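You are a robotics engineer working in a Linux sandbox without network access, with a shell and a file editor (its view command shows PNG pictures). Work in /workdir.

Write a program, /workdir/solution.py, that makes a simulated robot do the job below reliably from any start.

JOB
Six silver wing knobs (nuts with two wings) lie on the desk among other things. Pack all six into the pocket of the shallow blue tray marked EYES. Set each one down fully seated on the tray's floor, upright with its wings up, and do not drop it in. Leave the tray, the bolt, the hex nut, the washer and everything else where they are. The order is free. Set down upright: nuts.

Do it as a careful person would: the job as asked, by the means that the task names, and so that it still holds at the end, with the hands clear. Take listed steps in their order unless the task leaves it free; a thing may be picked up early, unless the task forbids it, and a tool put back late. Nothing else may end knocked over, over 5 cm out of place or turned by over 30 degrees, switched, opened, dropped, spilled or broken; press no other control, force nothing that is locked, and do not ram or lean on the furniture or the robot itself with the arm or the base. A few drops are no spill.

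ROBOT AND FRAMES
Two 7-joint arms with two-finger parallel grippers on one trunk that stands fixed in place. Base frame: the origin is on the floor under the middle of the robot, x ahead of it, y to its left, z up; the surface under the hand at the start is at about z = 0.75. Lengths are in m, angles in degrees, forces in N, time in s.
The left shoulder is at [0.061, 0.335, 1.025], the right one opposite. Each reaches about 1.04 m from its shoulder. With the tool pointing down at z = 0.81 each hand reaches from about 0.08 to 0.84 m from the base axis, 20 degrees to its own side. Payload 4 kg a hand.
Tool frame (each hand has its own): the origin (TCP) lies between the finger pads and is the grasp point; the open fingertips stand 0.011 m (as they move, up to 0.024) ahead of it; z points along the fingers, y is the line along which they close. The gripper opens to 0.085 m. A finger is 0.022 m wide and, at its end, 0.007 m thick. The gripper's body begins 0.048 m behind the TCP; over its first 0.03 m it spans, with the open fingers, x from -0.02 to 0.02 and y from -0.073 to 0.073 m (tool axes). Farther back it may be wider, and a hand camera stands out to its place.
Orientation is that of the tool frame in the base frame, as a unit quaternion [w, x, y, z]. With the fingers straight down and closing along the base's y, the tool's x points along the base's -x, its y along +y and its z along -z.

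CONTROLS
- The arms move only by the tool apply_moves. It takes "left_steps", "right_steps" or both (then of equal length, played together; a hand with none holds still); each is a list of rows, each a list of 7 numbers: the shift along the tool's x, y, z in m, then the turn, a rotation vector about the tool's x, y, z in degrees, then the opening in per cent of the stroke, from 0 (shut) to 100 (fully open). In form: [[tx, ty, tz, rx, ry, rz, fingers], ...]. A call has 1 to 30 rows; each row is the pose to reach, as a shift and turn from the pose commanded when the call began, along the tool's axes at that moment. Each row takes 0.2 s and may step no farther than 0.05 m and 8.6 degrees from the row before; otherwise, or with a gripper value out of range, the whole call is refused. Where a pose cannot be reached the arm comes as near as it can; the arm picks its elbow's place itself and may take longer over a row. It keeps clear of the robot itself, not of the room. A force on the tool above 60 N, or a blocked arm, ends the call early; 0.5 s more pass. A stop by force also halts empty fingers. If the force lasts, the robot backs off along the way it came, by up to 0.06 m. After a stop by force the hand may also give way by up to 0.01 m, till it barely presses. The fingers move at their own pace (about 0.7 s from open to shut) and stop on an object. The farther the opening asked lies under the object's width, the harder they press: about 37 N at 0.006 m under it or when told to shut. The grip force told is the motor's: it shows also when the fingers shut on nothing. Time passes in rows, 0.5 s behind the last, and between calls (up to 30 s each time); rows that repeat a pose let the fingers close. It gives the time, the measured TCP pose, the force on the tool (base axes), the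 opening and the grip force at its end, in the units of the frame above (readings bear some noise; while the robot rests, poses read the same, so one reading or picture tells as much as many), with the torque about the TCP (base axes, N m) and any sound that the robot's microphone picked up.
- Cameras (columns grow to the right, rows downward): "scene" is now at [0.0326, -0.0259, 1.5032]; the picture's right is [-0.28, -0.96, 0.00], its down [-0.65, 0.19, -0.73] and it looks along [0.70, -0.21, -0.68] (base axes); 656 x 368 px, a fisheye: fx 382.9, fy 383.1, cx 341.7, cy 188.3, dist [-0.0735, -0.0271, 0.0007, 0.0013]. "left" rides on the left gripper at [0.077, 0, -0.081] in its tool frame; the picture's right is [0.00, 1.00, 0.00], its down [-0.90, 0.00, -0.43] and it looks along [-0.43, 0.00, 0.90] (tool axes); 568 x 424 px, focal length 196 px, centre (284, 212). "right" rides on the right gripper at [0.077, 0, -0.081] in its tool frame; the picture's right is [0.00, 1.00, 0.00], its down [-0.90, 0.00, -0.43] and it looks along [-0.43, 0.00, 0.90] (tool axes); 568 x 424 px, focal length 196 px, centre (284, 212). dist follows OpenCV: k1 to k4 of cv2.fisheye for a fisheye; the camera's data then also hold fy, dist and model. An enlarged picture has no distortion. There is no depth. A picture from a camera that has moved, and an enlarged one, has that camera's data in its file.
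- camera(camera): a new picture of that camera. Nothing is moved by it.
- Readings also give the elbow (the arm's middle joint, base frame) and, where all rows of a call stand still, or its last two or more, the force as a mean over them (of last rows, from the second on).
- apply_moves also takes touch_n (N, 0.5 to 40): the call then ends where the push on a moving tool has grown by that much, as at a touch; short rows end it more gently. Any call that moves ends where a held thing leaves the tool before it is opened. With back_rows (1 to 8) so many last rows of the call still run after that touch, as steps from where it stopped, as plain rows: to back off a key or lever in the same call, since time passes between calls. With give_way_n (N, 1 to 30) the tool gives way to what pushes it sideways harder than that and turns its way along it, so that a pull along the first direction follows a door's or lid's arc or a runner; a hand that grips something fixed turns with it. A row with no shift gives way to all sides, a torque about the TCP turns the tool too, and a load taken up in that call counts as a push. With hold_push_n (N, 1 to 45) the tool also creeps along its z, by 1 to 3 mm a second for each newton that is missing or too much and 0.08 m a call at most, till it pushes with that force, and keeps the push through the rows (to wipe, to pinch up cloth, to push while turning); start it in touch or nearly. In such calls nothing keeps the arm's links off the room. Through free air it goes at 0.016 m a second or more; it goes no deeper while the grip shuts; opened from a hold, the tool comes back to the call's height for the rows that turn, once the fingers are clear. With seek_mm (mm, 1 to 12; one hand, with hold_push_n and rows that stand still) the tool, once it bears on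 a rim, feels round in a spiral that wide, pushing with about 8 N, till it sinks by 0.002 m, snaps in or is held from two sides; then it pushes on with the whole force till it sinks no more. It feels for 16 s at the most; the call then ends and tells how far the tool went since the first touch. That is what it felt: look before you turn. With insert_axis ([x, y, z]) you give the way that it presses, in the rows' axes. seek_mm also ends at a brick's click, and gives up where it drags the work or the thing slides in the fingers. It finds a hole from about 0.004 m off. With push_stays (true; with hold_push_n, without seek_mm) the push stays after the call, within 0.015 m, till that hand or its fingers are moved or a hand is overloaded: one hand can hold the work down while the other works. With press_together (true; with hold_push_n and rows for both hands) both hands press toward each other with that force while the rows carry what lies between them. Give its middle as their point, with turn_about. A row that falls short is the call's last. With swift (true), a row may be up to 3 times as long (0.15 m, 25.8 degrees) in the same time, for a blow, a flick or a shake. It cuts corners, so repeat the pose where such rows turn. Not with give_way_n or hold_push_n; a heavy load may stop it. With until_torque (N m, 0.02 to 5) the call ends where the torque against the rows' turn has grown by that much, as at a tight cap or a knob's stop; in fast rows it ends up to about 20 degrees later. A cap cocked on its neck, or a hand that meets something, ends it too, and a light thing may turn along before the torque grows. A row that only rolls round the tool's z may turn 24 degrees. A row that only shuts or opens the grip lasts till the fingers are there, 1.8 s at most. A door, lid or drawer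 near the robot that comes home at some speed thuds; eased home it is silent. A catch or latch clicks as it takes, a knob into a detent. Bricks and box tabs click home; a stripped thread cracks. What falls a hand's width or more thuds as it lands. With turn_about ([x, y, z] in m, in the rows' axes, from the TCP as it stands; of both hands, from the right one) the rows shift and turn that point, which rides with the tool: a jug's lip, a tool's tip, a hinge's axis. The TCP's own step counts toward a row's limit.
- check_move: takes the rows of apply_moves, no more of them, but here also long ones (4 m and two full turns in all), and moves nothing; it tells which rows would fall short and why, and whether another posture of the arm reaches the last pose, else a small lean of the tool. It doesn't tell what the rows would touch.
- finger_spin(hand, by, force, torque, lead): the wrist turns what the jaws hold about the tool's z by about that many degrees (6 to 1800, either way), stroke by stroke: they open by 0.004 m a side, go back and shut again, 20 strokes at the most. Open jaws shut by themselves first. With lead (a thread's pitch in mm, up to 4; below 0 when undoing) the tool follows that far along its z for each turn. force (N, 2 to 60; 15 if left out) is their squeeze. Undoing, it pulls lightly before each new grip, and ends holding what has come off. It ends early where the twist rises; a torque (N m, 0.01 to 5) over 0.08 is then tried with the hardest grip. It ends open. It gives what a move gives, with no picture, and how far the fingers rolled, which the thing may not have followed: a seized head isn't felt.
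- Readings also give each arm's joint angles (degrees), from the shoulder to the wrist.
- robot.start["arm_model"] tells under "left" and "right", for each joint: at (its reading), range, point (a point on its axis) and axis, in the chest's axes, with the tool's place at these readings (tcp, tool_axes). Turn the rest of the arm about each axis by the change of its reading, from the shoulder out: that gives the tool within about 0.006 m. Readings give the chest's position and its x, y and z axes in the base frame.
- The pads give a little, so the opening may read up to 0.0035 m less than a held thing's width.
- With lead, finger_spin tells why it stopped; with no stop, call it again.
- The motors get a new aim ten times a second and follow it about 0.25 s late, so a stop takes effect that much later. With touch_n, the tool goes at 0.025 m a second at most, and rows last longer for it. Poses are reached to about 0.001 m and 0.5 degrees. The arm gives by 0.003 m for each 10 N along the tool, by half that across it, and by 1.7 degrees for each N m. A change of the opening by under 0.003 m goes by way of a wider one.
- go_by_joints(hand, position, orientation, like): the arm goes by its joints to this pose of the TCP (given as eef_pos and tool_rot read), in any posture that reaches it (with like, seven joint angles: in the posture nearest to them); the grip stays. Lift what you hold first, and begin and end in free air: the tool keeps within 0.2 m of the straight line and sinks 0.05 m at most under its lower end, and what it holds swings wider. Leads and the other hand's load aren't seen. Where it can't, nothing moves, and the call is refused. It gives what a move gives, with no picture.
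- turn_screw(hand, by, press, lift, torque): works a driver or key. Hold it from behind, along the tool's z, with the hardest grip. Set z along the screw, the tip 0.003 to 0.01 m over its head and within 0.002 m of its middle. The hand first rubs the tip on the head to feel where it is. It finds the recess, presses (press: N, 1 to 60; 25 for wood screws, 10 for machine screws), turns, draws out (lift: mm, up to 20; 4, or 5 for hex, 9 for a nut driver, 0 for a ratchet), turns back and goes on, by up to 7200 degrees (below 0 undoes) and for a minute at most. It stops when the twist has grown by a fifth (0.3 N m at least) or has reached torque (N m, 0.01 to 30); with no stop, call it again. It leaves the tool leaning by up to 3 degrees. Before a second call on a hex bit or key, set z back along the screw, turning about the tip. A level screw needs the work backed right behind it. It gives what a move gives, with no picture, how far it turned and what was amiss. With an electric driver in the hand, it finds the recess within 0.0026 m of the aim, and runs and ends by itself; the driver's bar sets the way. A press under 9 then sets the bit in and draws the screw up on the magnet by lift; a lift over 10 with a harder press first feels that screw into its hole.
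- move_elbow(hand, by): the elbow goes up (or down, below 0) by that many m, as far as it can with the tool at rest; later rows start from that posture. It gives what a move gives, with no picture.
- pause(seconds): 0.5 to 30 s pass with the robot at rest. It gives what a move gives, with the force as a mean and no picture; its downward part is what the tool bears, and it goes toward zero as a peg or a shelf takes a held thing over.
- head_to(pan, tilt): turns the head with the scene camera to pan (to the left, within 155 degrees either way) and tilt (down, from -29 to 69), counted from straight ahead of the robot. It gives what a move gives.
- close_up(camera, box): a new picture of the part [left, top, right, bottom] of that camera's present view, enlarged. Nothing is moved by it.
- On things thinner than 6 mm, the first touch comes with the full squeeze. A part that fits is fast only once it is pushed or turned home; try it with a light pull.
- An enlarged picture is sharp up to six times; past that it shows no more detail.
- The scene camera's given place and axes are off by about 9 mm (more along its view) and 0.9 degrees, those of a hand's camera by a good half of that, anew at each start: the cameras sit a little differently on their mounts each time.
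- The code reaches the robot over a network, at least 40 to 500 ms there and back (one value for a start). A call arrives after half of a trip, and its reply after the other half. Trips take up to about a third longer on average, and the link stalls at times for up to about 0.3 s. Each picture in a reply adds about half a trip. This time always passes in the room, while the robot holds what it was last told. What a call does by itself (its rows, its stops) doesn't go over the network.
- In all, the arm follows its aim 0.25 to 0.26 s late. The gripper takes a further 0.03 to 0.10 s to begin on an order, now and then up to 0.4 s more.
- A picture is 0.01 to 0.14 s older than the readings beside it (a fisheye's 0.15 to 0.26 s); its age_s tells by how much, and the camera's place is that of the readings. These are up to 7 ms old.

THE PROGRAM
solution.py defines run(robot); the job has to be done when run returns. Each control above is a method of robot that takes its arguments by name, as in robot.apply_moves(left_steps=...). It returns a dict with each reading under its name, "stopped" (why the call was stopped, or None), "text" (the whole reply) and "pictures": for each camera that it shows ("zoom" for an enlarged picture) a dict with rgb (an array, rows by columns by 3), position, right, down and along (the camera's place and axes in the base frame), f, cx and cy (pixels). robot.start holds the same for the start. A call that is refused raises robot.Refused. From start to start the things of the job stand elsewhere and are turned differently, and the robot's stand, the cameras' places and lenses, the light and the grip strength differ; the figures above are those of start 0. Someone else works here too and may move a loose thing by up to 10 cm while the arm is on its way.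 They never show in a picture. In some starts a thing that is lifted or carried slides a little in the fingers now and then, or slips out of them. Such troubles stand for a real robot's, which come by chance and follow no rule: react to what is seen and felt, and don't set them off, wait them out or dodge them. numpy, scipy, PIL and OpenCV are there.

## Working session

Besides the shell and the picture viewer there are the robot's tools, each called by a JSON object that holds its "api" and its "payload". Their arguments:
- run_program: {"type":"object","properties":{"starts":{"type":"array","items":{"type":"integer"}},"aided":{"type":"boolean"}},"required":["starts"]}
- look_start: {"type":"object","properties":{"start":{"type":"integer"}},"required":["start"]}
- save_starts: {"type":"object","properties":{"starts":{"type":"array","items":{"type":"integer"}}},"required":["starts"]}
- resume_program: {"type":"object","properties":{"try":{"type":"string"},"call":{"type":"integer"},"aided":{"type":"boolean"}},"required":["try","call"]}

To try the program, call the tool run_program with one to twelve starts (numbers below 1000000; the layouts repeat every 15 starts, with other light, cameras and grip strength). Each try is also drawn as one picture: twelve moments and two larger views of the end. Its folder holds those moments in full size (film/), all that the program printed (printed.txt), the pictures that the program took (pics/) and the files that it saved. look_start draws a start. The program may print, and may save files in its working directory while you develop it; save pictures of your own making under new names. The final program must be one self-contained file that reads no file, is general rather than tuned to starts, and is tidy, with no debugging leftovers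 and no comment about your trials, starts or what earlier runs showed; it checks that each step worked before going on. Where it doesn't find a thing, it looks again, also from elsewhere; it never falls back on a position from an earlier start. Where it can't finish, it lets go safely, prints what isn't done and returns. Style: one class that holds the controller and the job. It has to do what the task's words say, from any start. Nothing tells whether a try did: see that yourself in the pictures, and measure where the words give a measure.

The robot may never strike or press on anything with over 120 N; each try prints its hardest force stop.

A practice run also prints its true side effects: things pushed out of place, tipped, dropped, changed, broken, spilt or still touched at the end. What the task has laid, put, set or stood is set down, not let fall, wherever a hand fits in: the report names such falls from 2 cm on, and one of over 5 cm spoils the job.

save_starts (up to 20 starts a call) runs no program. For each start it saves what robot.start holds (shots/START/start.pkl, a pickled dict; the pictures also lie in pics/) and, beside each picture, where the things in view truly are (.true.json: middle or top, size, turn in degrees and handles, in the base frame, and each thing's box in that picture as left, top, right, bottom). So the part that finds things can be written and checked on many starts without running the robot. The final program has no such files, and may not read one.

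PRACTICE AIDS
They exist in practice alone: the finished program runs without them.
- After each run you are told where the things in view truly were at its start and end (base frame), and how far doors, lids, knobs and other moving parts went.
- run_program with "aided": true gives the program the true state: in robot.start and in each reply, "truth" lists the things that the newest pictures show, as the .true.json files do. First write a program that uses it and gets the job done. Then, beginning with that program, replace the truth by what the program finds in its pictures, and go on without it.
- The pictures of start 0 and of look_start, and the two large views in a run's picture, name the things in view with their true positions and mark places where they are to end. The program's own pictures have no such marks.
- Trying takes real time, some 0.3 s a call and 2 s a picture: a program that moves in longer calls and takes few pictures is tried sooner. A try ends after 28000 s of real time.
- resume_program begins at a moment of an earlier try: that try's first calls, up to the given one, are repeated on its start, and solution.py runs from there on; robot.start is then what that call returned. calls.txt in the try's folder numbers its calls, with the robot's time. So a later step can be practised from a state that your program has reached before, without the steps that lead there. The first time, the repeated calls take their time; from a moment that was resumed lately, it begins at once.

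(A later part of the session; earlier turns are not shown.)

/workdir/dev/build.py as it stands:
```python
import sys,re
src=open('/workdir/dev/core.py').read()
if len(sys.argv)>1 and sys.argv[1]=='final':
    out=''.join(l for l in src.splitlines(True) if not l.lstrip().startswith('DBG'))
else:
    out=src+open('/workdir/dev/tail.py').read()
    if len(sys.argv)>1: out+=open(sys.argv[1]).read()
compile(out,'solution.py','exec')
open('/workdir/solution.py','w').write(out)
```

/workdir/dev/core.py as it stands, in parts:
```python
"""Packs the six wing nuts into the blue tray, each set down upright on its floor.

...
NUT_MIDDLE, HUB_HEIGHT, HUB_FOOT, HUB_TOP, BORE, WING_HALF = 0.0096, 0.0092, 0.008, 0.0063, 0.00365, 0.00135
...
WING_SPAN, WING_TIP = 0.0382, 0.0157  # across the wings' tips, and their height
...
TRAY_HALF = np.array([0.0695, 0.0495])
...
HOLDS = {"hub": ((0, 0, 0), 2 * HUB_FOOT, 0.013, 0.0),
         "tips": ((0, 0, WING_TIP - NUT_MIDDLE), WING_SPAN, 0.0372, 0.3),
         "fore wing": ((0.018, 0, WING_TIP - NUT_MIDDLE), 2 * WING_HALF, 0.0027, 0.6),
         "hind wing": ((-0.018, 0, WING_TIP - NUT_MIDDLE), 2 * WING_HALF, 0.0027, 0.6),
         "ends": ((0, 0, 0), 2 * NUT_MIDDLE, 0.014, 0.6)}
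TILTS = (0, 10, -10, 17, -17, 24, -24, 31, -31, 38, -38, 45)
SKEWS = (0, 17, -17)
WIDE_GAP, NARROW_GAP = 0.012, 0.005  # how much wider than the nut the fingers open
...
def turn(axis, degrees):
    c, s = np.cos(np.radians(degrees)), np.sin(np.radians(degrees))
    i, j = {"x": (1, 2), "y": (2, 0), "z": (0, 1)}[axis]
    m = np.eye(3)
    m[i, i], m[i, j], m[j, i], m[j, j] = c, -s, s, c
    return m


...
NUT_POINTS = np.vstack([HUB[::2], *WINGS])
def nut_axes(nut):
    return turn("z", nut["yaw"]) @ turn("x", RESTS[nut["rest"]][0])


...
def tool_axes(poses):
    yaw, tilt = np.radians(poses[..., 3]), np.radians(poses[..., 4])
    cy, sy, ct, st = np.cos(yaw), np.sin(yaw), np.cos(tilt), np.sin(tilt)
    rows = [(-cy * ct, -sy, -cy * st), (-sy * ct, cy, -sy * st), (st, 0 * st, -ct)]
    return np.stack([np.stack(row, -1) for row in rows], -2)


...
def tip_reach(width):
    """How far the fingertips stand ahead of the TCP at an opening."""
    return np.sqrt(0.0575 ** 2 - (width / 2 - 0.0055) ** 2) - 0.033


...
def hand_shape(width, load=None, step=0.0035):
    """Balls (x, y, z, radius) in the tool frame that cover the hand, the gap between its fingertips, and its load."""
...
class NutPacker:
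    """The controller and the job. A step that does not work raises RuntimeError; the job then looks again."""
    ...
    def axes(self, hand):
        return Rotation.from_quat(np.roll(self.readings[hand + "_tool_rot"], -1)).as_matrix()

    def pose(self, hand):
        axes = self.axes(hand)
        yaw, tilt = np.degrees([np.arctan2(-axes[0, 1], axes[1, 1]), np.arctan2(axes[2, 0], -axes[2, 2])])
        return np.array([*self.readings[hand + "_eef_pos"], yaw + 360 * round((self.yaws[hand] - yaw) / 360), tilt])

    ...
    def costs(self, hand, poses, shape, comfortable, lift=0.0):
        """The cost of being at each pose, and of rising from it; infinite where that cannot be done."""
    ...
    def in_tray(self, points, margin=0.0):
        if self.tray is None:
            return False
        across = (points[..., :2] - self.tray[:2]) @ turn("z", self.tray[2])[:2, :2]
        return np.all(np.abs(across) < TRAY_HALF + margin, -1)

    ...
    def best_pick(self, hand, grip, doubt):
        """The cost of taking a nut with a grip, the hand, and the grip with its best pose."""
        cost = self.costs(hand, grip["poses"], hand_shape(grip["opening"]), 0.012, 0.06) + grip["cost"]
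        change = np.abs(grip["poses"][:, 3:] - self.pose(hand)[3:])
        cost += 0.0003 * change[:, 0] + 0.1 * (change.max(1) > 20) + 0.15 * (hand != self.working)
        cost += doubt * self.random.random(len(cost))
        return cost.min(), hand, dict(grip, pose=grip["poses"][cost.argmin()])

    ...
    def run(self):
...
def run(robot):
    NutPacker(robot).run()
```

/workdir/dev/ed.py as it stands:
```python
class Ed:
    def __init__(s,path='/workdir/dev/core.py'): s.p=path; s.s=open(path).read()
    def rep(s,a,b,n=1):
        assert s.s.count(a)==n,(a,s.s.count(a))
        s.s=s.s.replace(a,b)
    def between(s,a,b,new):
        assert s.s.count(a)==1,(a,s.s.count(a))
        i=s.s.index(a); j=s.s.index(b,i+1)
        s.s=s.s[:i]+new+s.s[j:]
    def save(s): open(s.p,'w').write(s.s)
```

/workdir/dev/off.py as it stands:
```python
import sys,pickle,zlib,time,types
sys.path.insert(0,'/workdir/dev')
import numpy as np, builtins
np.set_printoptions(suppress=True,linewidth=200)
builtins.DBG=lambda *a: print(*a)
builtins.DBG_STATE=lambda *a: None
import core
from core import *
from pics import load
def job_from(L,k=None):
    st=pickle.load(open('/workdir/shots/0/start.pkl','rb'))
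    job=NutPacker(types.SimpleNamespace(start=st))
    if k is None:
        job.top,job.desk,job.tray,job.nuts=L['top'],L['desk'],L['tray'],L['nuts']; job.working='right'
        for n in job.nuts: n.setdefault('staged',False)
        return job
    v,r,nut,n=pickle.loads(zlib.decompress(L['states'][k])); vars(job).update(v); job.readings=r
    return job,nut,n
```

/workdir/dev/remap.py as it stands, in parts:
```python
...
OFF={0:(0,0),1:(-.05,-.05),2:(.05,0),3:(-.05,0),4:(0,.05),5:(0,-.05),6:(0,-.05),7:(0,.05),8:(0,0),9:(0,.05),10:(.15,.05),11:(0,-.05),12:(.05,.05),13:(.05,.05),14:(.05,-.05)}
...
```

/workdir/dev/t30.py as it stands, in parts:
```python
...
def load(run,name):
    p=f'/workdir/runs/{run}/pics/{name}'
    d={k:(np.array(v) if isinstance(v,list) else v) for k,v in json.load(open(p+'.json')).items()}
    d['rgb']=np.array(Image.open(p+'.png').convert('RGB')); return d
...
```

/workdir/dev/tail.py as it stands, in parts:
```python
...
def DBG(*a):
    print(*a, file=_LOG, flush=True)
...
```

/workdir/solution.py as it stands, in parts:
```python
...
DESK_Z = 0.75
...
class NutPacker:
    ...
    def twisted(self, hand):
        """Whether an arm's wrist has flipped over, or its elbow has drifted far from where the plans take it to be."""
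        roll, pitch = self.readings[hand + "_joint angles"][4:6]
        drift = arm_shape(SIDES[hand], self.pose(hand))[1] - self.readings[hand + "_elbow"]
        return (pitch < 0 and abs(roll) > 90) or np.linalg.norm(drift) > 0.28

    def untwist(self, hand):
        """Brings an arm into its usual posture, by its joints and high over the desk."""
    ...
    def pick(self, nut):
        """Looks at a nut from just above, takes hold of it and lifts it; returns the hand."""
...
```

```bash
cd /workdir/dev; cat > mc2.py <<'E'
from remap import *
import glob
from multiprocessing import Pool
box=lambda p,lo,hi: np.linalg.norm(np.maximum(np.maximum(np.array(lo)-p,p-np.array(hi)),0))
def gr(nut,hold,skew,tilt):
    point,width,reading,cost=HOLDS[hold]
    poses=np.array([(0,0,0,nut["yaw"]+skew+k,tilt) for k in range(-720,721,180)]); axes=tool_axes(poses); held=axes[0].T@nut_axes(nut)
    if hold!="hub": centre=(0,0,tip_reach(width)-0.008)-held@point
    else:
        low=np.array([-0.011*np.sign(tilt),0,tip_reach(width)]); centre=low*(min(abs(tilt)/44,1),1,1)-held@point
        centre+=axes[0,2]*(nut["centre"][2]-nut["floor"]-0.001-(centre-low)@axes[0,2])
    poses[:,:3]=nut["centre"]-axes@centre
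    s=np.radians(skew)
    if hold=="hub": width=max(width,WING_SPAN*abs(np.sin(s))+2*WING_HALF*np.cos(s))
    if "wing" in hold: width=width+0.02*abs(np.sin(s))
    return dict(poses=poses,opening=width+NARROW_GAP,cost=0)
FAM={'old':[('hub',(0,17,-17),TILTS),('tips',(90,73,107),TILTS),('fore wing',(0,),TILTS),('hind wing',(0,),TILTS)],
 'steep':[('hub',(0,17,-17),(52,60)),('tips',(90,73,107),(52,60)),('fore wing',(0,),(52,60)),('hind wing',(0,),(52,60))],
 'hub33':[('hub',(33,-33),TILTS)],'hub48':[('hub',(48,-48),TILTS)],
 'hubsteep':[('hub',(33,-33,48,-48),(52,60))],
 'wing20':[(w,(20,-20),TILTS) for w in('fore wing','hind wing')],'wing40':[(w,(40,-40),TILTS) for w in('fore wing','hind wing')]}
def work(run):
    L=pickle.load(open(f'/workdir/runs/{run}/log.pkl','rb')); job=job_from(L); job.nuts=[]
    o=np.array(OFF[int(run.split('start')[1])%15]); rng=np.random.default_rng(int(run[-3:])); out=[]
    while len(out)<int(sys.argv[1]):
        p=rng.uniform((0.58,-0.30),(0.66,-0.24)); q=(p+o-job.tray[:2])@turn('z',job.tray[2])[:2,:2]
        if min(box(p,(0.5645,-0.495),(0.94,-0.325)),box(p,(0.66,-0.29),(0.74,-0.21)),box(q,-TRAY_HALF,TRAY_HALF))<0.028: continue
        nut=dict(centre=np.r_[p+o,0.7596],yaw=rng.uniform(0,180),rest='upright',floor=0.75,moves=0); job.nuts=[nut]; job.target=nut
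        out.append((run[-3:],p,nut['yaw'],[min(job.best_pick('right',gr(nut,h,s,t),0)[0] for h,S,T in F for s in S for t in T) for F in FAM.values()]))
    return out
if __name__=='__main__':
    with Pool(2) as P: R=sum(P.map(work,[f'026_start{k}' for k in range(115,127)],1),[])
    pickle.dump(R,open('mc2.pkl','wb'))
    C=np.array([r[3] for r in R]); bad=C[:,0]>4
    print(len(R),'old fails',bad.sum()); print({k:int((C[bad,i]<4).sum()) for i,k in enumerate(FAM)},'any',(C[bad].min(1)<4).sum())
    for r in R:
        if r[3][0]>4: print(r[0],np.round(r[1],3),round(r[2]),np.round(r[3],1))
E
time python mc2.py 14
```

```text
168 old fails 26
{'old': 0, 'steep': 1, 'hub33': 9, 'hub48': 10, 'hubsteep': 6, 'wing20': 9, 'wing40': 19} any 19
115 [ 0.624 -0.292] 56 [inf inf inf inf inf inf inf]
116 [ 0.628 -0.282] 98 [inf inf inf inf inf inf 0.3]
116 [ 0.631 -0.263] 23 [inf inf inf inf inf inf inf]
116 [ 0.618 -0.281] 180 [inf inf 2.3 0.5 inf 0.3 0.1]
116 [ 0.621 -0.288] 80 [inf inf inf inf inf inf inf]
117 [ 0.628 -0.278] 92 [inf inf inf inf inf inf 2.4]
117 [ 0.582 -0.255] 6 [inf inf inf inf inf 0.2 0.3]
118 [ 0.625 -0.278] 2 [inf inf 0.6 0.9 0.5 0.5 0.1]
119 [ 0.622 -0.293] 89 [inf inf inf inf 0.6 inf 0.3]
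119 [ 0.624 -0.284] 81 [inf inf inf 1.  0.7 inf 0.8]
119 [ 0.626 -0.284] 106 [inf 0.4 0.5 inf 0.6 0.1 0.1]
120 [ 0.621 -0.295] 22 [inf inf inf inf inf inf inf]
120 [ 0.61  -0.293] 165 [inf inf 2.3 0.9 inf 0.2 0.1]
120 [ 0.627 -0.274] 51 [inf inf inf inf inf inf inf]
121 [ 0.631 -0.296] 53 [inf inf inf inf inf inf inf]
121 [ 0.631 -0.28 ] 90 [inf inf inf inf inf inf 0.9]
121 [ 0.583 -0.252] 35 [inf inf 1.  inf inf inf 0.2]
121 [ 0.594 -0.28 ] 84 [inf inf 0.2 0.2 inf 0.9 2. ]
121 [ 0.586 -0.252] 40 [inf inf inf 0.6 inf inf 0.2]
122 [ 0.62  -0.254] 14 [inf inf 0.2 0.2 2.3 1.  0.1]
122 [ 0.63  -0.277] 5 [inf inf inf inf inf inf 0.2]
122 [ 0.607 -0.286] 79 [inf inf inf 0.5 1.  inf 0.2]
123 [ 0.627 -0.289] 3 [inf inf inf inf inf inf 0.3]
125 [ 0.611 -0.289] 18 [inf inf inf inf inf inf inf]
125 [ 0.616 -0.275] 5 [inf inf 0.8 0.3 inf 0.6 0.2]
125 [ 0.613 -0.279] 92 [inf inf 0.5 0.4 inf 0.5 0.2]
real	3m5.372s
user	5m32.473s
sys	0m1.490s
```

```bash
cd /workdir/dev; cat > mc3.py <<'E'
from mc2 import *
R=[r for r in pickle.load(open('mc2.pkl','rb')) if r[3][0]>1.5]
TW=(15,22,30,38,45,55)
def work(r):
    run,p,yaw,_=r
    L=pickle.load(open(f'/workdir/runs/026_start{run}/log.pkl','rb')); job=job_from(L); o=np.array(OFF[int(run)%15])
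    nut=dict(centre=np.r_[p+o,0.7596],yaw=yaw,rest='upright',floor=0.75,moves=0); job.nuts=[nut]; job.target=nut; out=[]
    for tw in TW:
        best=np.inf
        for s in (tw,-tw):
            for h in ('fore wing','hind wing'):
                for t in TILTS:
                    g=gr(dict(nut,yaw=yaw+s),h,0,t); g['opening']+=WING_SPAN*np.sin(np.radians(tw))
                    best=min(best,job.best_pick('right',g,0)[0])
        out.append(best)
    return out
if __name__=='__main__':
    with Pool(2) as P: C=np.array(P.map(work,R,1))
    bad=np.array([r[3][0]>4 for r in R])
    print(bad.sum(),dict(zip(TW,(C[bad]<4).sum(0).tolist())),(C[bad].min(1)<4).sum())
    for r,c in zip(R,C): print(r[0],np.round(r[1],3),round(r[2]),round(r[3][0],1),np.round(c,1))
E
time python mc3.py
```

```text
26 {15: 7, 22: 10, 30: 15, 38: 18, 45: 21, 55: 20} 21
115 [ 0.624 -0.292] 56 inf [inf inf inf inf inf inf]
116 [ 0.628 -0.282] 98 inf [1.1 0.5 0.2 0.1 0.1 0.5]
116 [ 0.631 -0.263] 23 inf [inf inf inf 0.6 0.1 0.1]
116 [ 0.618 -0.281] 180 inf [2.3 0.2 0.1 0.1 0.1 0.2]
116 [ 0.621 -0.288] 80 inf [inf inf inf 0.5 0.2 0.1]
117 [ 0.628 -0.278] 92 inf [inf inf 0.5 0.3 0.2 0.1]
117 [ 0.582 -0.255] 6 inf [0.4 0.1 0.1 0.1 0.1 0.1]
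118 [ 0.625 -0.278] 2 inf [inf 0.3 0.1 0.1 0.1 0.2]
119 [ 0.622 -0.293] 89 inf [inf inf 0.3 0.1 0.1 0.4]
119 [ 0.624 -0.284] 81 inf [inf inf 1.3 0.3 0.2 0.1]
119 [ 0.626 -0.284] 106 inf [0.2 0.1 0.1 0.1 0.2 inf]
120 [ 0.625 -0.267] 67 1.8 [inf inf inf inf 0.5 0.3]
120 [ 0.621 -0.295] 22 inf [inf inf inf inf inf inf]
120 [ 0.61  -0.293] 165 inf [0.3 0.1 0.1 0.1 0.1 0.6]
120 [ 0.627 -0.274] 51 inf [inf inf inf inf inf inf]
121 [ 0.631 -0.296] 53 inf [inf inf inf inf inf inf]
121 [ 0.631 -0.28 ] 90 inf [inf inf 2.6 0.2 0.1 0.2]
121 [ 0.583 -0.252] 35 inf [inf inf inf inf 0.4 0.1]
121 [ 0.594 -0.28 ] 84 inf [inf inf inf inf inf inf]
121 [ 0.586 -0.252] 40 inf [inf inf inf 0.8 0.9 0.2]
122 [ 0.62  -0.254] 14 inf [1.  0.2 0.1 0.2 0.3 0.3]
122 [ 0.63  -0.277] 5 inf [inf inf 0.3 0.1 0.1 0.3]
122 [ 0.607 -0.286] 79 inf [inf 2.4 inf inf 0.4 0.3]
122 [ 0.593 -0.251] 19 2.4 [inf 2.5 0.4 0.2 0.1 0.1]
123 [ 0.599 -0.29 ] 90 1.8 [inf 0.9 0.5 0.3 0.2 0.3]
123 [ 0.627 -0.289] 3 inf [inf inf 0.5 0.1 0.1 0.1]
124 [ 0.608 -0.264] 179 1.8 [0.4 0.3 0.4 0.3 0.3 0.6]
125 [ 0.611 -0.289] 18 inf [inf inf inf inf 0.5 0.3]
125 [ 0.6   -0.295] 5 2.1 [inf inf 1.2 0.4 0.2 0.1]
125 [ 0.616 -0.275] 5 inf [inf 0.5 0.3 0.1 0.1 0.4]
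125 [ 0.613 -0.279] 92 inf [0.4 0.5 0.5 0.3 0.2 0.3]
real	0m47.096s
user	1m24.937s
sys	0m2.984s
```

```bash
cd /workdir/dev; python - <<'E'
from ed import Ed
e=Ed()
e.rep('''SKEWS = (0, 17, -17)
''','''SKEWS, TWISTS = (0, 17, -17), (25, -25, 45, -45)
''')
e.between('def grips(nut):','def arm_shape','''def grips(nut):
    """The ways to hold a nut.

    `skew` is the hand's yaw less the held nut's, `swing` a change of tilt that stands a lying nut up, and `twist`
    how far the closing fingers turn the nut by a wing, which helps in corners where the hand fits only one way.
    """
    upright = nut["rest"] == "upright"
    if upright:
        skews = {"hub": SKEWS, "tips": np.add(SKEWS, 90), "fore wing": (0,), "hind wing": (0,)}
        ways = [(hold, skew, tilt, 0, 0) for hold in skews for skew in skews[hold] for tilt in TILTS]
        ways += [(hold, 0, tilt, 0, twist) for hold in skews if "wing" in hold for twist in TWISTS for tilt in TILTS]
    else:
        skews = {"tips": (90, -90), "ends": (0, 180)}
        ways = [(hold, skew, tilt, 0, 0) for hold in skews for skew in skews[hold] for tilt in TILTS[:7]]
        ways += [("tips", -90, 52, -90, 0), ("tips", 90, -40, 90, 0)]
    for hold, skew, tilt, swing, twist in ways:
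        point, width, reading, cost = HOLDS[hold]
        cost += 0.3 * (tilt / 30) ** 2 + 0.15 * (skew % 90 != 0) + 0.05 * (tilt < 0) + 2 * (not upright and not swing)
        cost += (twist != 0) + abs(twist) / 200
        yaws = nut["yaw"] + twist + skew + np.arange(-720, 721, 180 if upright else 360)
        poses = np.array([(0, 0, 0, yaw, tilt) for yaw in yaws])
        axes = tool_axes(poses)
        held = axes[0].T @ turn("z", twist) @ nut_axes(nut)
        if upright and hold != "hub":
            centre = (0, 0, tip_reach(width) - 0.008) - held @ point
        else:
            low_corner = np.array([-0.011 * np.sign(tilt), 0, tip_reach(width)])
            centre = low_corner * (min(abs(tilt) / 44, 1), 1, 1) - held @ point
            height = nut["centre"][2] - nut["floor"] - 0.001 * upright
            centre += axes[0, 2] * (height - (centre - low_corner) @ axes[0, 2])
        poses[:, :3] = nut["centre"] - axes @ centre
        span = width + WING_SPAN * np.sin(np.radians(abs(twist)))
        for gap, more in ((WIDE_GAP, 0.0), (NARROW_GAP, 0.4)):
            yield dict(poses=poses, skew=skew, tilt=tilt, swing=swing, twist=twist, width=width, opening=span + gap,
                       reading=reading, cost=cost + more, centre=centre, load=NUT_POINTS @ held.T + centre)


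''')
e.rep('''        cost = self.costs(hand, grip["poses"], hand_shape(grip["opening"]), 0.012, 0.06) + grip["cost"]
''','''        shape = hand_shape(grip["opening"], grip["load"] if grip["twist"] else None)
        cost = self.costs(hand, grip["poses"], shape, 0.012, 0.06) + grip["cost"]
''')
e.rep('best[2]["hold"], np.round','"width", best[2]["width"], "twist", best[2]["twist"], np.round')
e.save()
E
grep -n '"hold"' core.py; cat > twist.py <<'E'

# ---- dev only: every first pick of a nut is a twisting wing pinch
_grips = grips
def grips(nut):
    if nut["moves"] or nut["rest"] != "upright":
        return _grips(nut)
    rng = np.random.default_rng(int(nut["centre"][0] * 20) + 100 * int(20 + nut["centre"][1] * 20))
    twist, tilt = rng.choice([45, 45, 45, 25]), rng.choice([0, 17, 24, 31, 38, 45, -24, -31])
    return [dict(g, cost=0.3 + 0.4 * (g["opening"] < WING_SPAN * np.sin(np.radians(twist)) + 0.01) + abs(g["tilt"] - tilt) / 30) for g in _grips(nut) if abs(g["twist"]) == twist]
_transfer = NutPacker.transfer
_place = NutPacker.place
def place(self, hand, nut):
    self.info = (self.grip["twist"], self.grip["tilt"], round(self.readings[hand + "_grip_width"], 4), self.grip["skew"], np.sign(self.grip["centre"][0]))
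    spot = _place(self, hand, nut); self.spot, self.yaw = spot.copy(), self.pose(hand)[3]
    return spot
def transfer(self, nut):
    _transfer(self, nut)
    err = turn("z", self.yaw).T @ (nut["centre"] - self.spot)
    DBG("RESULT", self.info, nut["rest"], np.round(1000 * err, 1), round((nut["yaw"] - self.yaw + self.info[3] + 90) % 180 - 90), bool(self.in_tray(nut["centre"])))
NutPacker.place, NutPacker.transfer = place, transfer
E
python build.py twist.py
```

```text
(no output)
```

{"api": "run_program", "payload": {"starts": [0,3,6,8]}}

```text
start 0: the program ran to its end; ended at 549 s after 285 calls; force stops 0; side effects: none; picture: runs/032_start0/film.png
truly, at the start (base frame, m): wing nut middle [0.624, 0.194, 0.76], turned 164.0 degrees; eye tray middle [0.619, -0.095, 0.766], turned -69.0 degrees; wing nut middle [0.663, 0.066, 0.76], turned 85.0 degrees; wing nut middle [0.405, -0.022, 0.76], turned -81.0 degrees; wing nut middle [0.511, -0.149, 0.76], turned -78.0 degrees; wing nut middle [0.45, -0.289, 0.76], turned 108.0 degrees; wing nut middle [0.42, -0.342, 0.76], turned 64.0 degrees; bolt middle [0.53, 0.1, 0.759], turned -90.0 degrees; nut middle [0.49, -0.025, 0.754], turned -90.0 degrees; brass screw eye middle [0.75, 0.09, 0.804], turned -90.0 degrees; brass screw eye middle [0.75, 0.15, 0.804], turned -90.0 degrees; washer middle [0.56, -0.26, 0.751], turned -90.0 degrees; brass screw eye middle [0.75, 0.21, 0.804], turned -90.0 degrees; test block middle [0.75, 0.15, 0.772], turned -90.0 degrees; eraser middle [0.73, -0.12, 0.756], turned -90.0 degrees; pen pot middle [0.7, -0.25, 0.799], turned -90.0 degrees
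truly, at the end (base frame, m): wing nut middle [0.644, -0.089, 0.764], turned -170.0 degrees; eye tray middle [0.616, -0.096, 0.766], turned -69.0 degrees; wing nut middle [0.652, -0.123, 0.764], turned 21.0 degrees; wing nut middle [0.622, -0.052, 0.764], turned -159.0 degrees; wing nut middle [0.608, -0.14, 0.764], turned 21.0 degrees; wing nut middle [0.58, -0.071, 0.764], turned -169.0 degrees; wing nut middle [0.589, -0.103, 0.764], turned -167.0 degrees; capture button middle [0.375, 0.63, 0.784], slid to -0.0 (shut 0.0, open 0.002); washer middle [0.56, -0.26, 0.751], turned -90.0 degrees; vision computer middle [0.752, -0.41, 0.934], turned -90.0 degrees; pen pot middle [0.7, -0.25, 0.799], turned -90.0 degrees
truly, parts that move: vision computer power button slides from 0 (shut) to 2 (open) mm: -0 at the start, -0 to -0 on the way, -0 at the end; capture button slides from 0 (shut) to 2 (open) mm: -0 at the start, -0 to -0 on the way, -0 at the end
Looking again, as the nut did not come down on the floor
All six wing nuts stand upright in the tray.

start 3: the program ran to its end; ended at 539 s after 247 calls; force stops 0; side effects: none; picture: runs/032_start3/film.png
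truly, at the start (base frame, m): wing nut middle [0.514, 0.166, 0.76], turned 28.0 degrees; eye tray middle [0.584, -0.04, 0.766], turned 99.0 degrees; wing nut middle [0.426, 0.219, 0.76], turned 146.0 degrees; wing nut middle [0.416, 0.018, 0.76], turned -88.0 degrees; wing nut middle [0.385, -0.064, 0.76], turned 125.0 degrees; wing nut middle [0.559, -0.199, 0.76], turned 7.0 degrees; wing nut middle [0.406, -0.303, 0.76], turned 100.0 degrees; vision computer power button middle [0.513, -0.448, 0.977], slid to -0.0 (shut 0.0, open 0.002); bolt middle [0.48, 0.1, 0.759], turned -90.0 degrees; brass screw eye middle [0.7, 0.21, 0.804], turned -90.0 degrees; brass screw eye middle [0.7, 0.15, 0.804], turned -90.0 degrees; washer middle [0.51, -0.26, 0.751], turned -90.0 degrees; vision computer middle [0.702, -0.41, 0.934], turned -90.0 degrees; brass screw eye middle [0.7, 0.09, 0.804], turned -90.0 degrees; test block middle [0.7, 0.15, 0.772], turned -90.0 degrees; pen pot middle [0.65, -0.25, 0.799], turned -90.0 degrees
truly, at the end (base frame, m): wing nut middle [0.597, 0.001, 0.764], turned -170.0 degrees; eye tray middle [0.581, -0.04, 0.766], turned 100.0 degrees; wing nut middle [0.559, -0.044, 0.764], turned -170.0 degrees; wing nut middle [0.616, -0.071, 0.764], turned -2.0 degrees; wing nut middle [0.561, -0.082, 0.764], turned -23.0 degrees; wing nut middle [0.608, -0.034, 0.764], turned 10.0 degrees; wing nut middle [0.548, -0.009, 0.764], turned -172.0 degrees; capture button middle [0.325, 0.63, 0.784], slid to -0.0 (shut 0.0, open 0.002); vision computer middle [0.702, -0.41, 0.934], turned -90.0 degrees; pen pot middle [0.65, -0.25, 0.799], turned -90.0 degrees
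truly, parts that move: vision computer power button slides from 0 (shut) to 2 (open) mm: -0 at the start, -0 to -0 on the way, -0 at the end; capture button slides from 0 (shut) to 2 (open) mm: -0 at the start, -0 to -0 on the way, -0 at the end
Looking again, as the fingers did not close on the nut as they should
All six wing nuts stand upright in the tray.

start 6: the program ran to its end; ended at 505 s after 273 calls; force stops 0; side effects: none; picture: runs/032_start6/film.png
truly, at the start (base frame, m): wing nut middle [0.571, 0.198, 0.76], turned 143.0 degrees; eye tray middle [0.59, -0.08, 0.766], turned -90.0 degrees; wing nut middle [0.438, -0.017, 0.76], turned -117.0 degrees; wing nut middle [0.483, -0.036, 0.76], turned -141.0 degrees; wing nut middle [0.414, -0.074, 0.76], turned 57.0 degrees; wing nut middle [0.547, -0.208, 0.76], turned 81.0 degrees; wing nut middle [0.427, -0.404, 0.76], turned -174.0 degrees; washer middle [0.56, -0.31, 0.751], turned -90.0 degrees; pen pot middle [0.7, -0.3, 0.799], turned -90.0 degrees; vision computer middle [0.752, -0.46, 0.934], turned -90.0 degrees; bolt middle [0.53, 0.05, 0.759], turned -90.0 degrees; eraser middle [0.73, -0.17, 0.756], turned -90.0 degrees; brass screw eye middle [0.75, 0.16, 0.804], turned -90.0 degrees; brass screw eye middle [0.75, 0.1, 0.804], turned -90.0 degrees; nut middle [0.49, -0.075, 0.754], turned -90.0 degrees; brass screw eye middle [0.75, 0.04, 0.804], turned -90.0 degrees
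truly, at the end (base frame, m): wing nut middle [0.618, -0.079, 0.764], turned -179.0 degrees; eye tray middle [0.59, -0.08, 0.766], turned -90.0 degrees; wing nut middle [0.563, -0.118, 0.764], turned -179.0 degrees; wing nut middle [0.569, -0.081, 0.764], turned 179.0 degrees; wing nut middle [0.612, -0.043, 0.764], turned -1.0 degrees; wing nut middle [0.612, -0.116, 0.764], turned 0.0 degrees; wing nut middle [0.566, -0.045, 0.764], turned -180.0 degrees; capture button middle [0.375, 0.58, 0.784], slid to -0.0 (shut 0.0, open 0.002); washer middle [0.56, -0.31, 0.751], turned -90.0 degrees; vision computer middle [0.752, -0.46, 0.934], turned -90.0 degrees; pen pot middle [0.7, -0.3, 0.799], turned -90.0 degrees
truly, parts that move: capture button slides from 0 (shut) to 2 (open) mm: -0 at the start, -0 to -0 on the way, -0 at the end; vision computer power button slides from 0 (shut) to 2 (open) mm: -0 at the start, -0 to -0 on the way, -0 at the end
Looking again, as the fingers did not close on the nut as they should
All six wing nuts stand upright in the tray.

start 8: the program ran to its end; ended at 416 s after 234 calls; force stops 0; side effects: none; picture: runs/032_start8/film.png
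truly, at the start (base frame, m): wing nut middle [0.649, 0.16, 0.76], turned 78.0 degrees; eye tray middle [0.581, -0.051, 0.766], turned 103.0 degrees; wing nut middle [0.397, 0.098, 0.76], turned 112.0 degrees; wing nut middle [0.55, 0.185, 0.76], turned 107.0 degrees; wing nut middle [0.476, 0.013, 0.76], turned -157.0 degrees; wing nut middle [0.567, -0.217, 0.76], turned 12.0 degrees; wing nut middle [0.609, -0.265, 0.76], turned 131.0 degrees; vision computer power button middle [0.563, -0.448, 0.977], slid to -0.0 (shut 0.0, open 0.002); washer middle [0.56, -0.26, 0.751], turned -90.0 degrees; pen pot middle [0.7, -0.25, 0.799], turned -90.0 degrees; bolt middle [0.53, 0.1, 0.759], turned -90.0 degrees; vision computer middle [0.752, -0.41, 0.934], turned -90.0 degrees; nut middle [0.49, -0.025, 0.754], turned -90.0 degrees; brass screw eye middle [0.75, 0.21, 0.804], turned -90.0 degrees; brass screw eye middle [0.75, 0.15, 0.804], turned -90.0 degrees; eraser middle [0.73, -0.12, 0.756], turned -90.0 degrees
truly, at the end (base frame, m): wing nut middle [0.569, -0.094, 0.764], turned 13.0 degrees; eye tray middle [0.583, -0.051, 0.766], turned 103.0 degrees; wing nut middle [0.561, -0.056, 0.764], turned -167.0 degrees; wing nut middle [0.553, -0.019, 0.764], turned -167.0 degrees; wing nut middle [0.612, -0.082, 0.764], turned -167.0 degrees; wing nut middle [0.602, -0.008, 0.764], turned 13.0 degrees; wing nut middle [0.604, -0.049, 0.764], turned -179.0 degrees; capture button middle [0.375, 0.63, 0.784], slid to -0.0 (shut 0.0, open 0.002); washer middle [0.56, -0.26, 0.751], turned -90.0 degrees; vision computer middle [0.752, -0.41, 0.934], turned -90.0 degrees; pen pot middle [0.7, -0.25, 0.799], turned -90.0 degrees
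truly, parts that move: vision computer power button slides from 0 (shut) to 2 (open) mm: -0 at the start, -0 to -0 on the way, -0 at the end; capture button slides from 0 (shut) to 2 (open) mm: -0 at the start, -0 to -0 on the way, -0 at the end
All six wing nuts stand upright in the tray.
```

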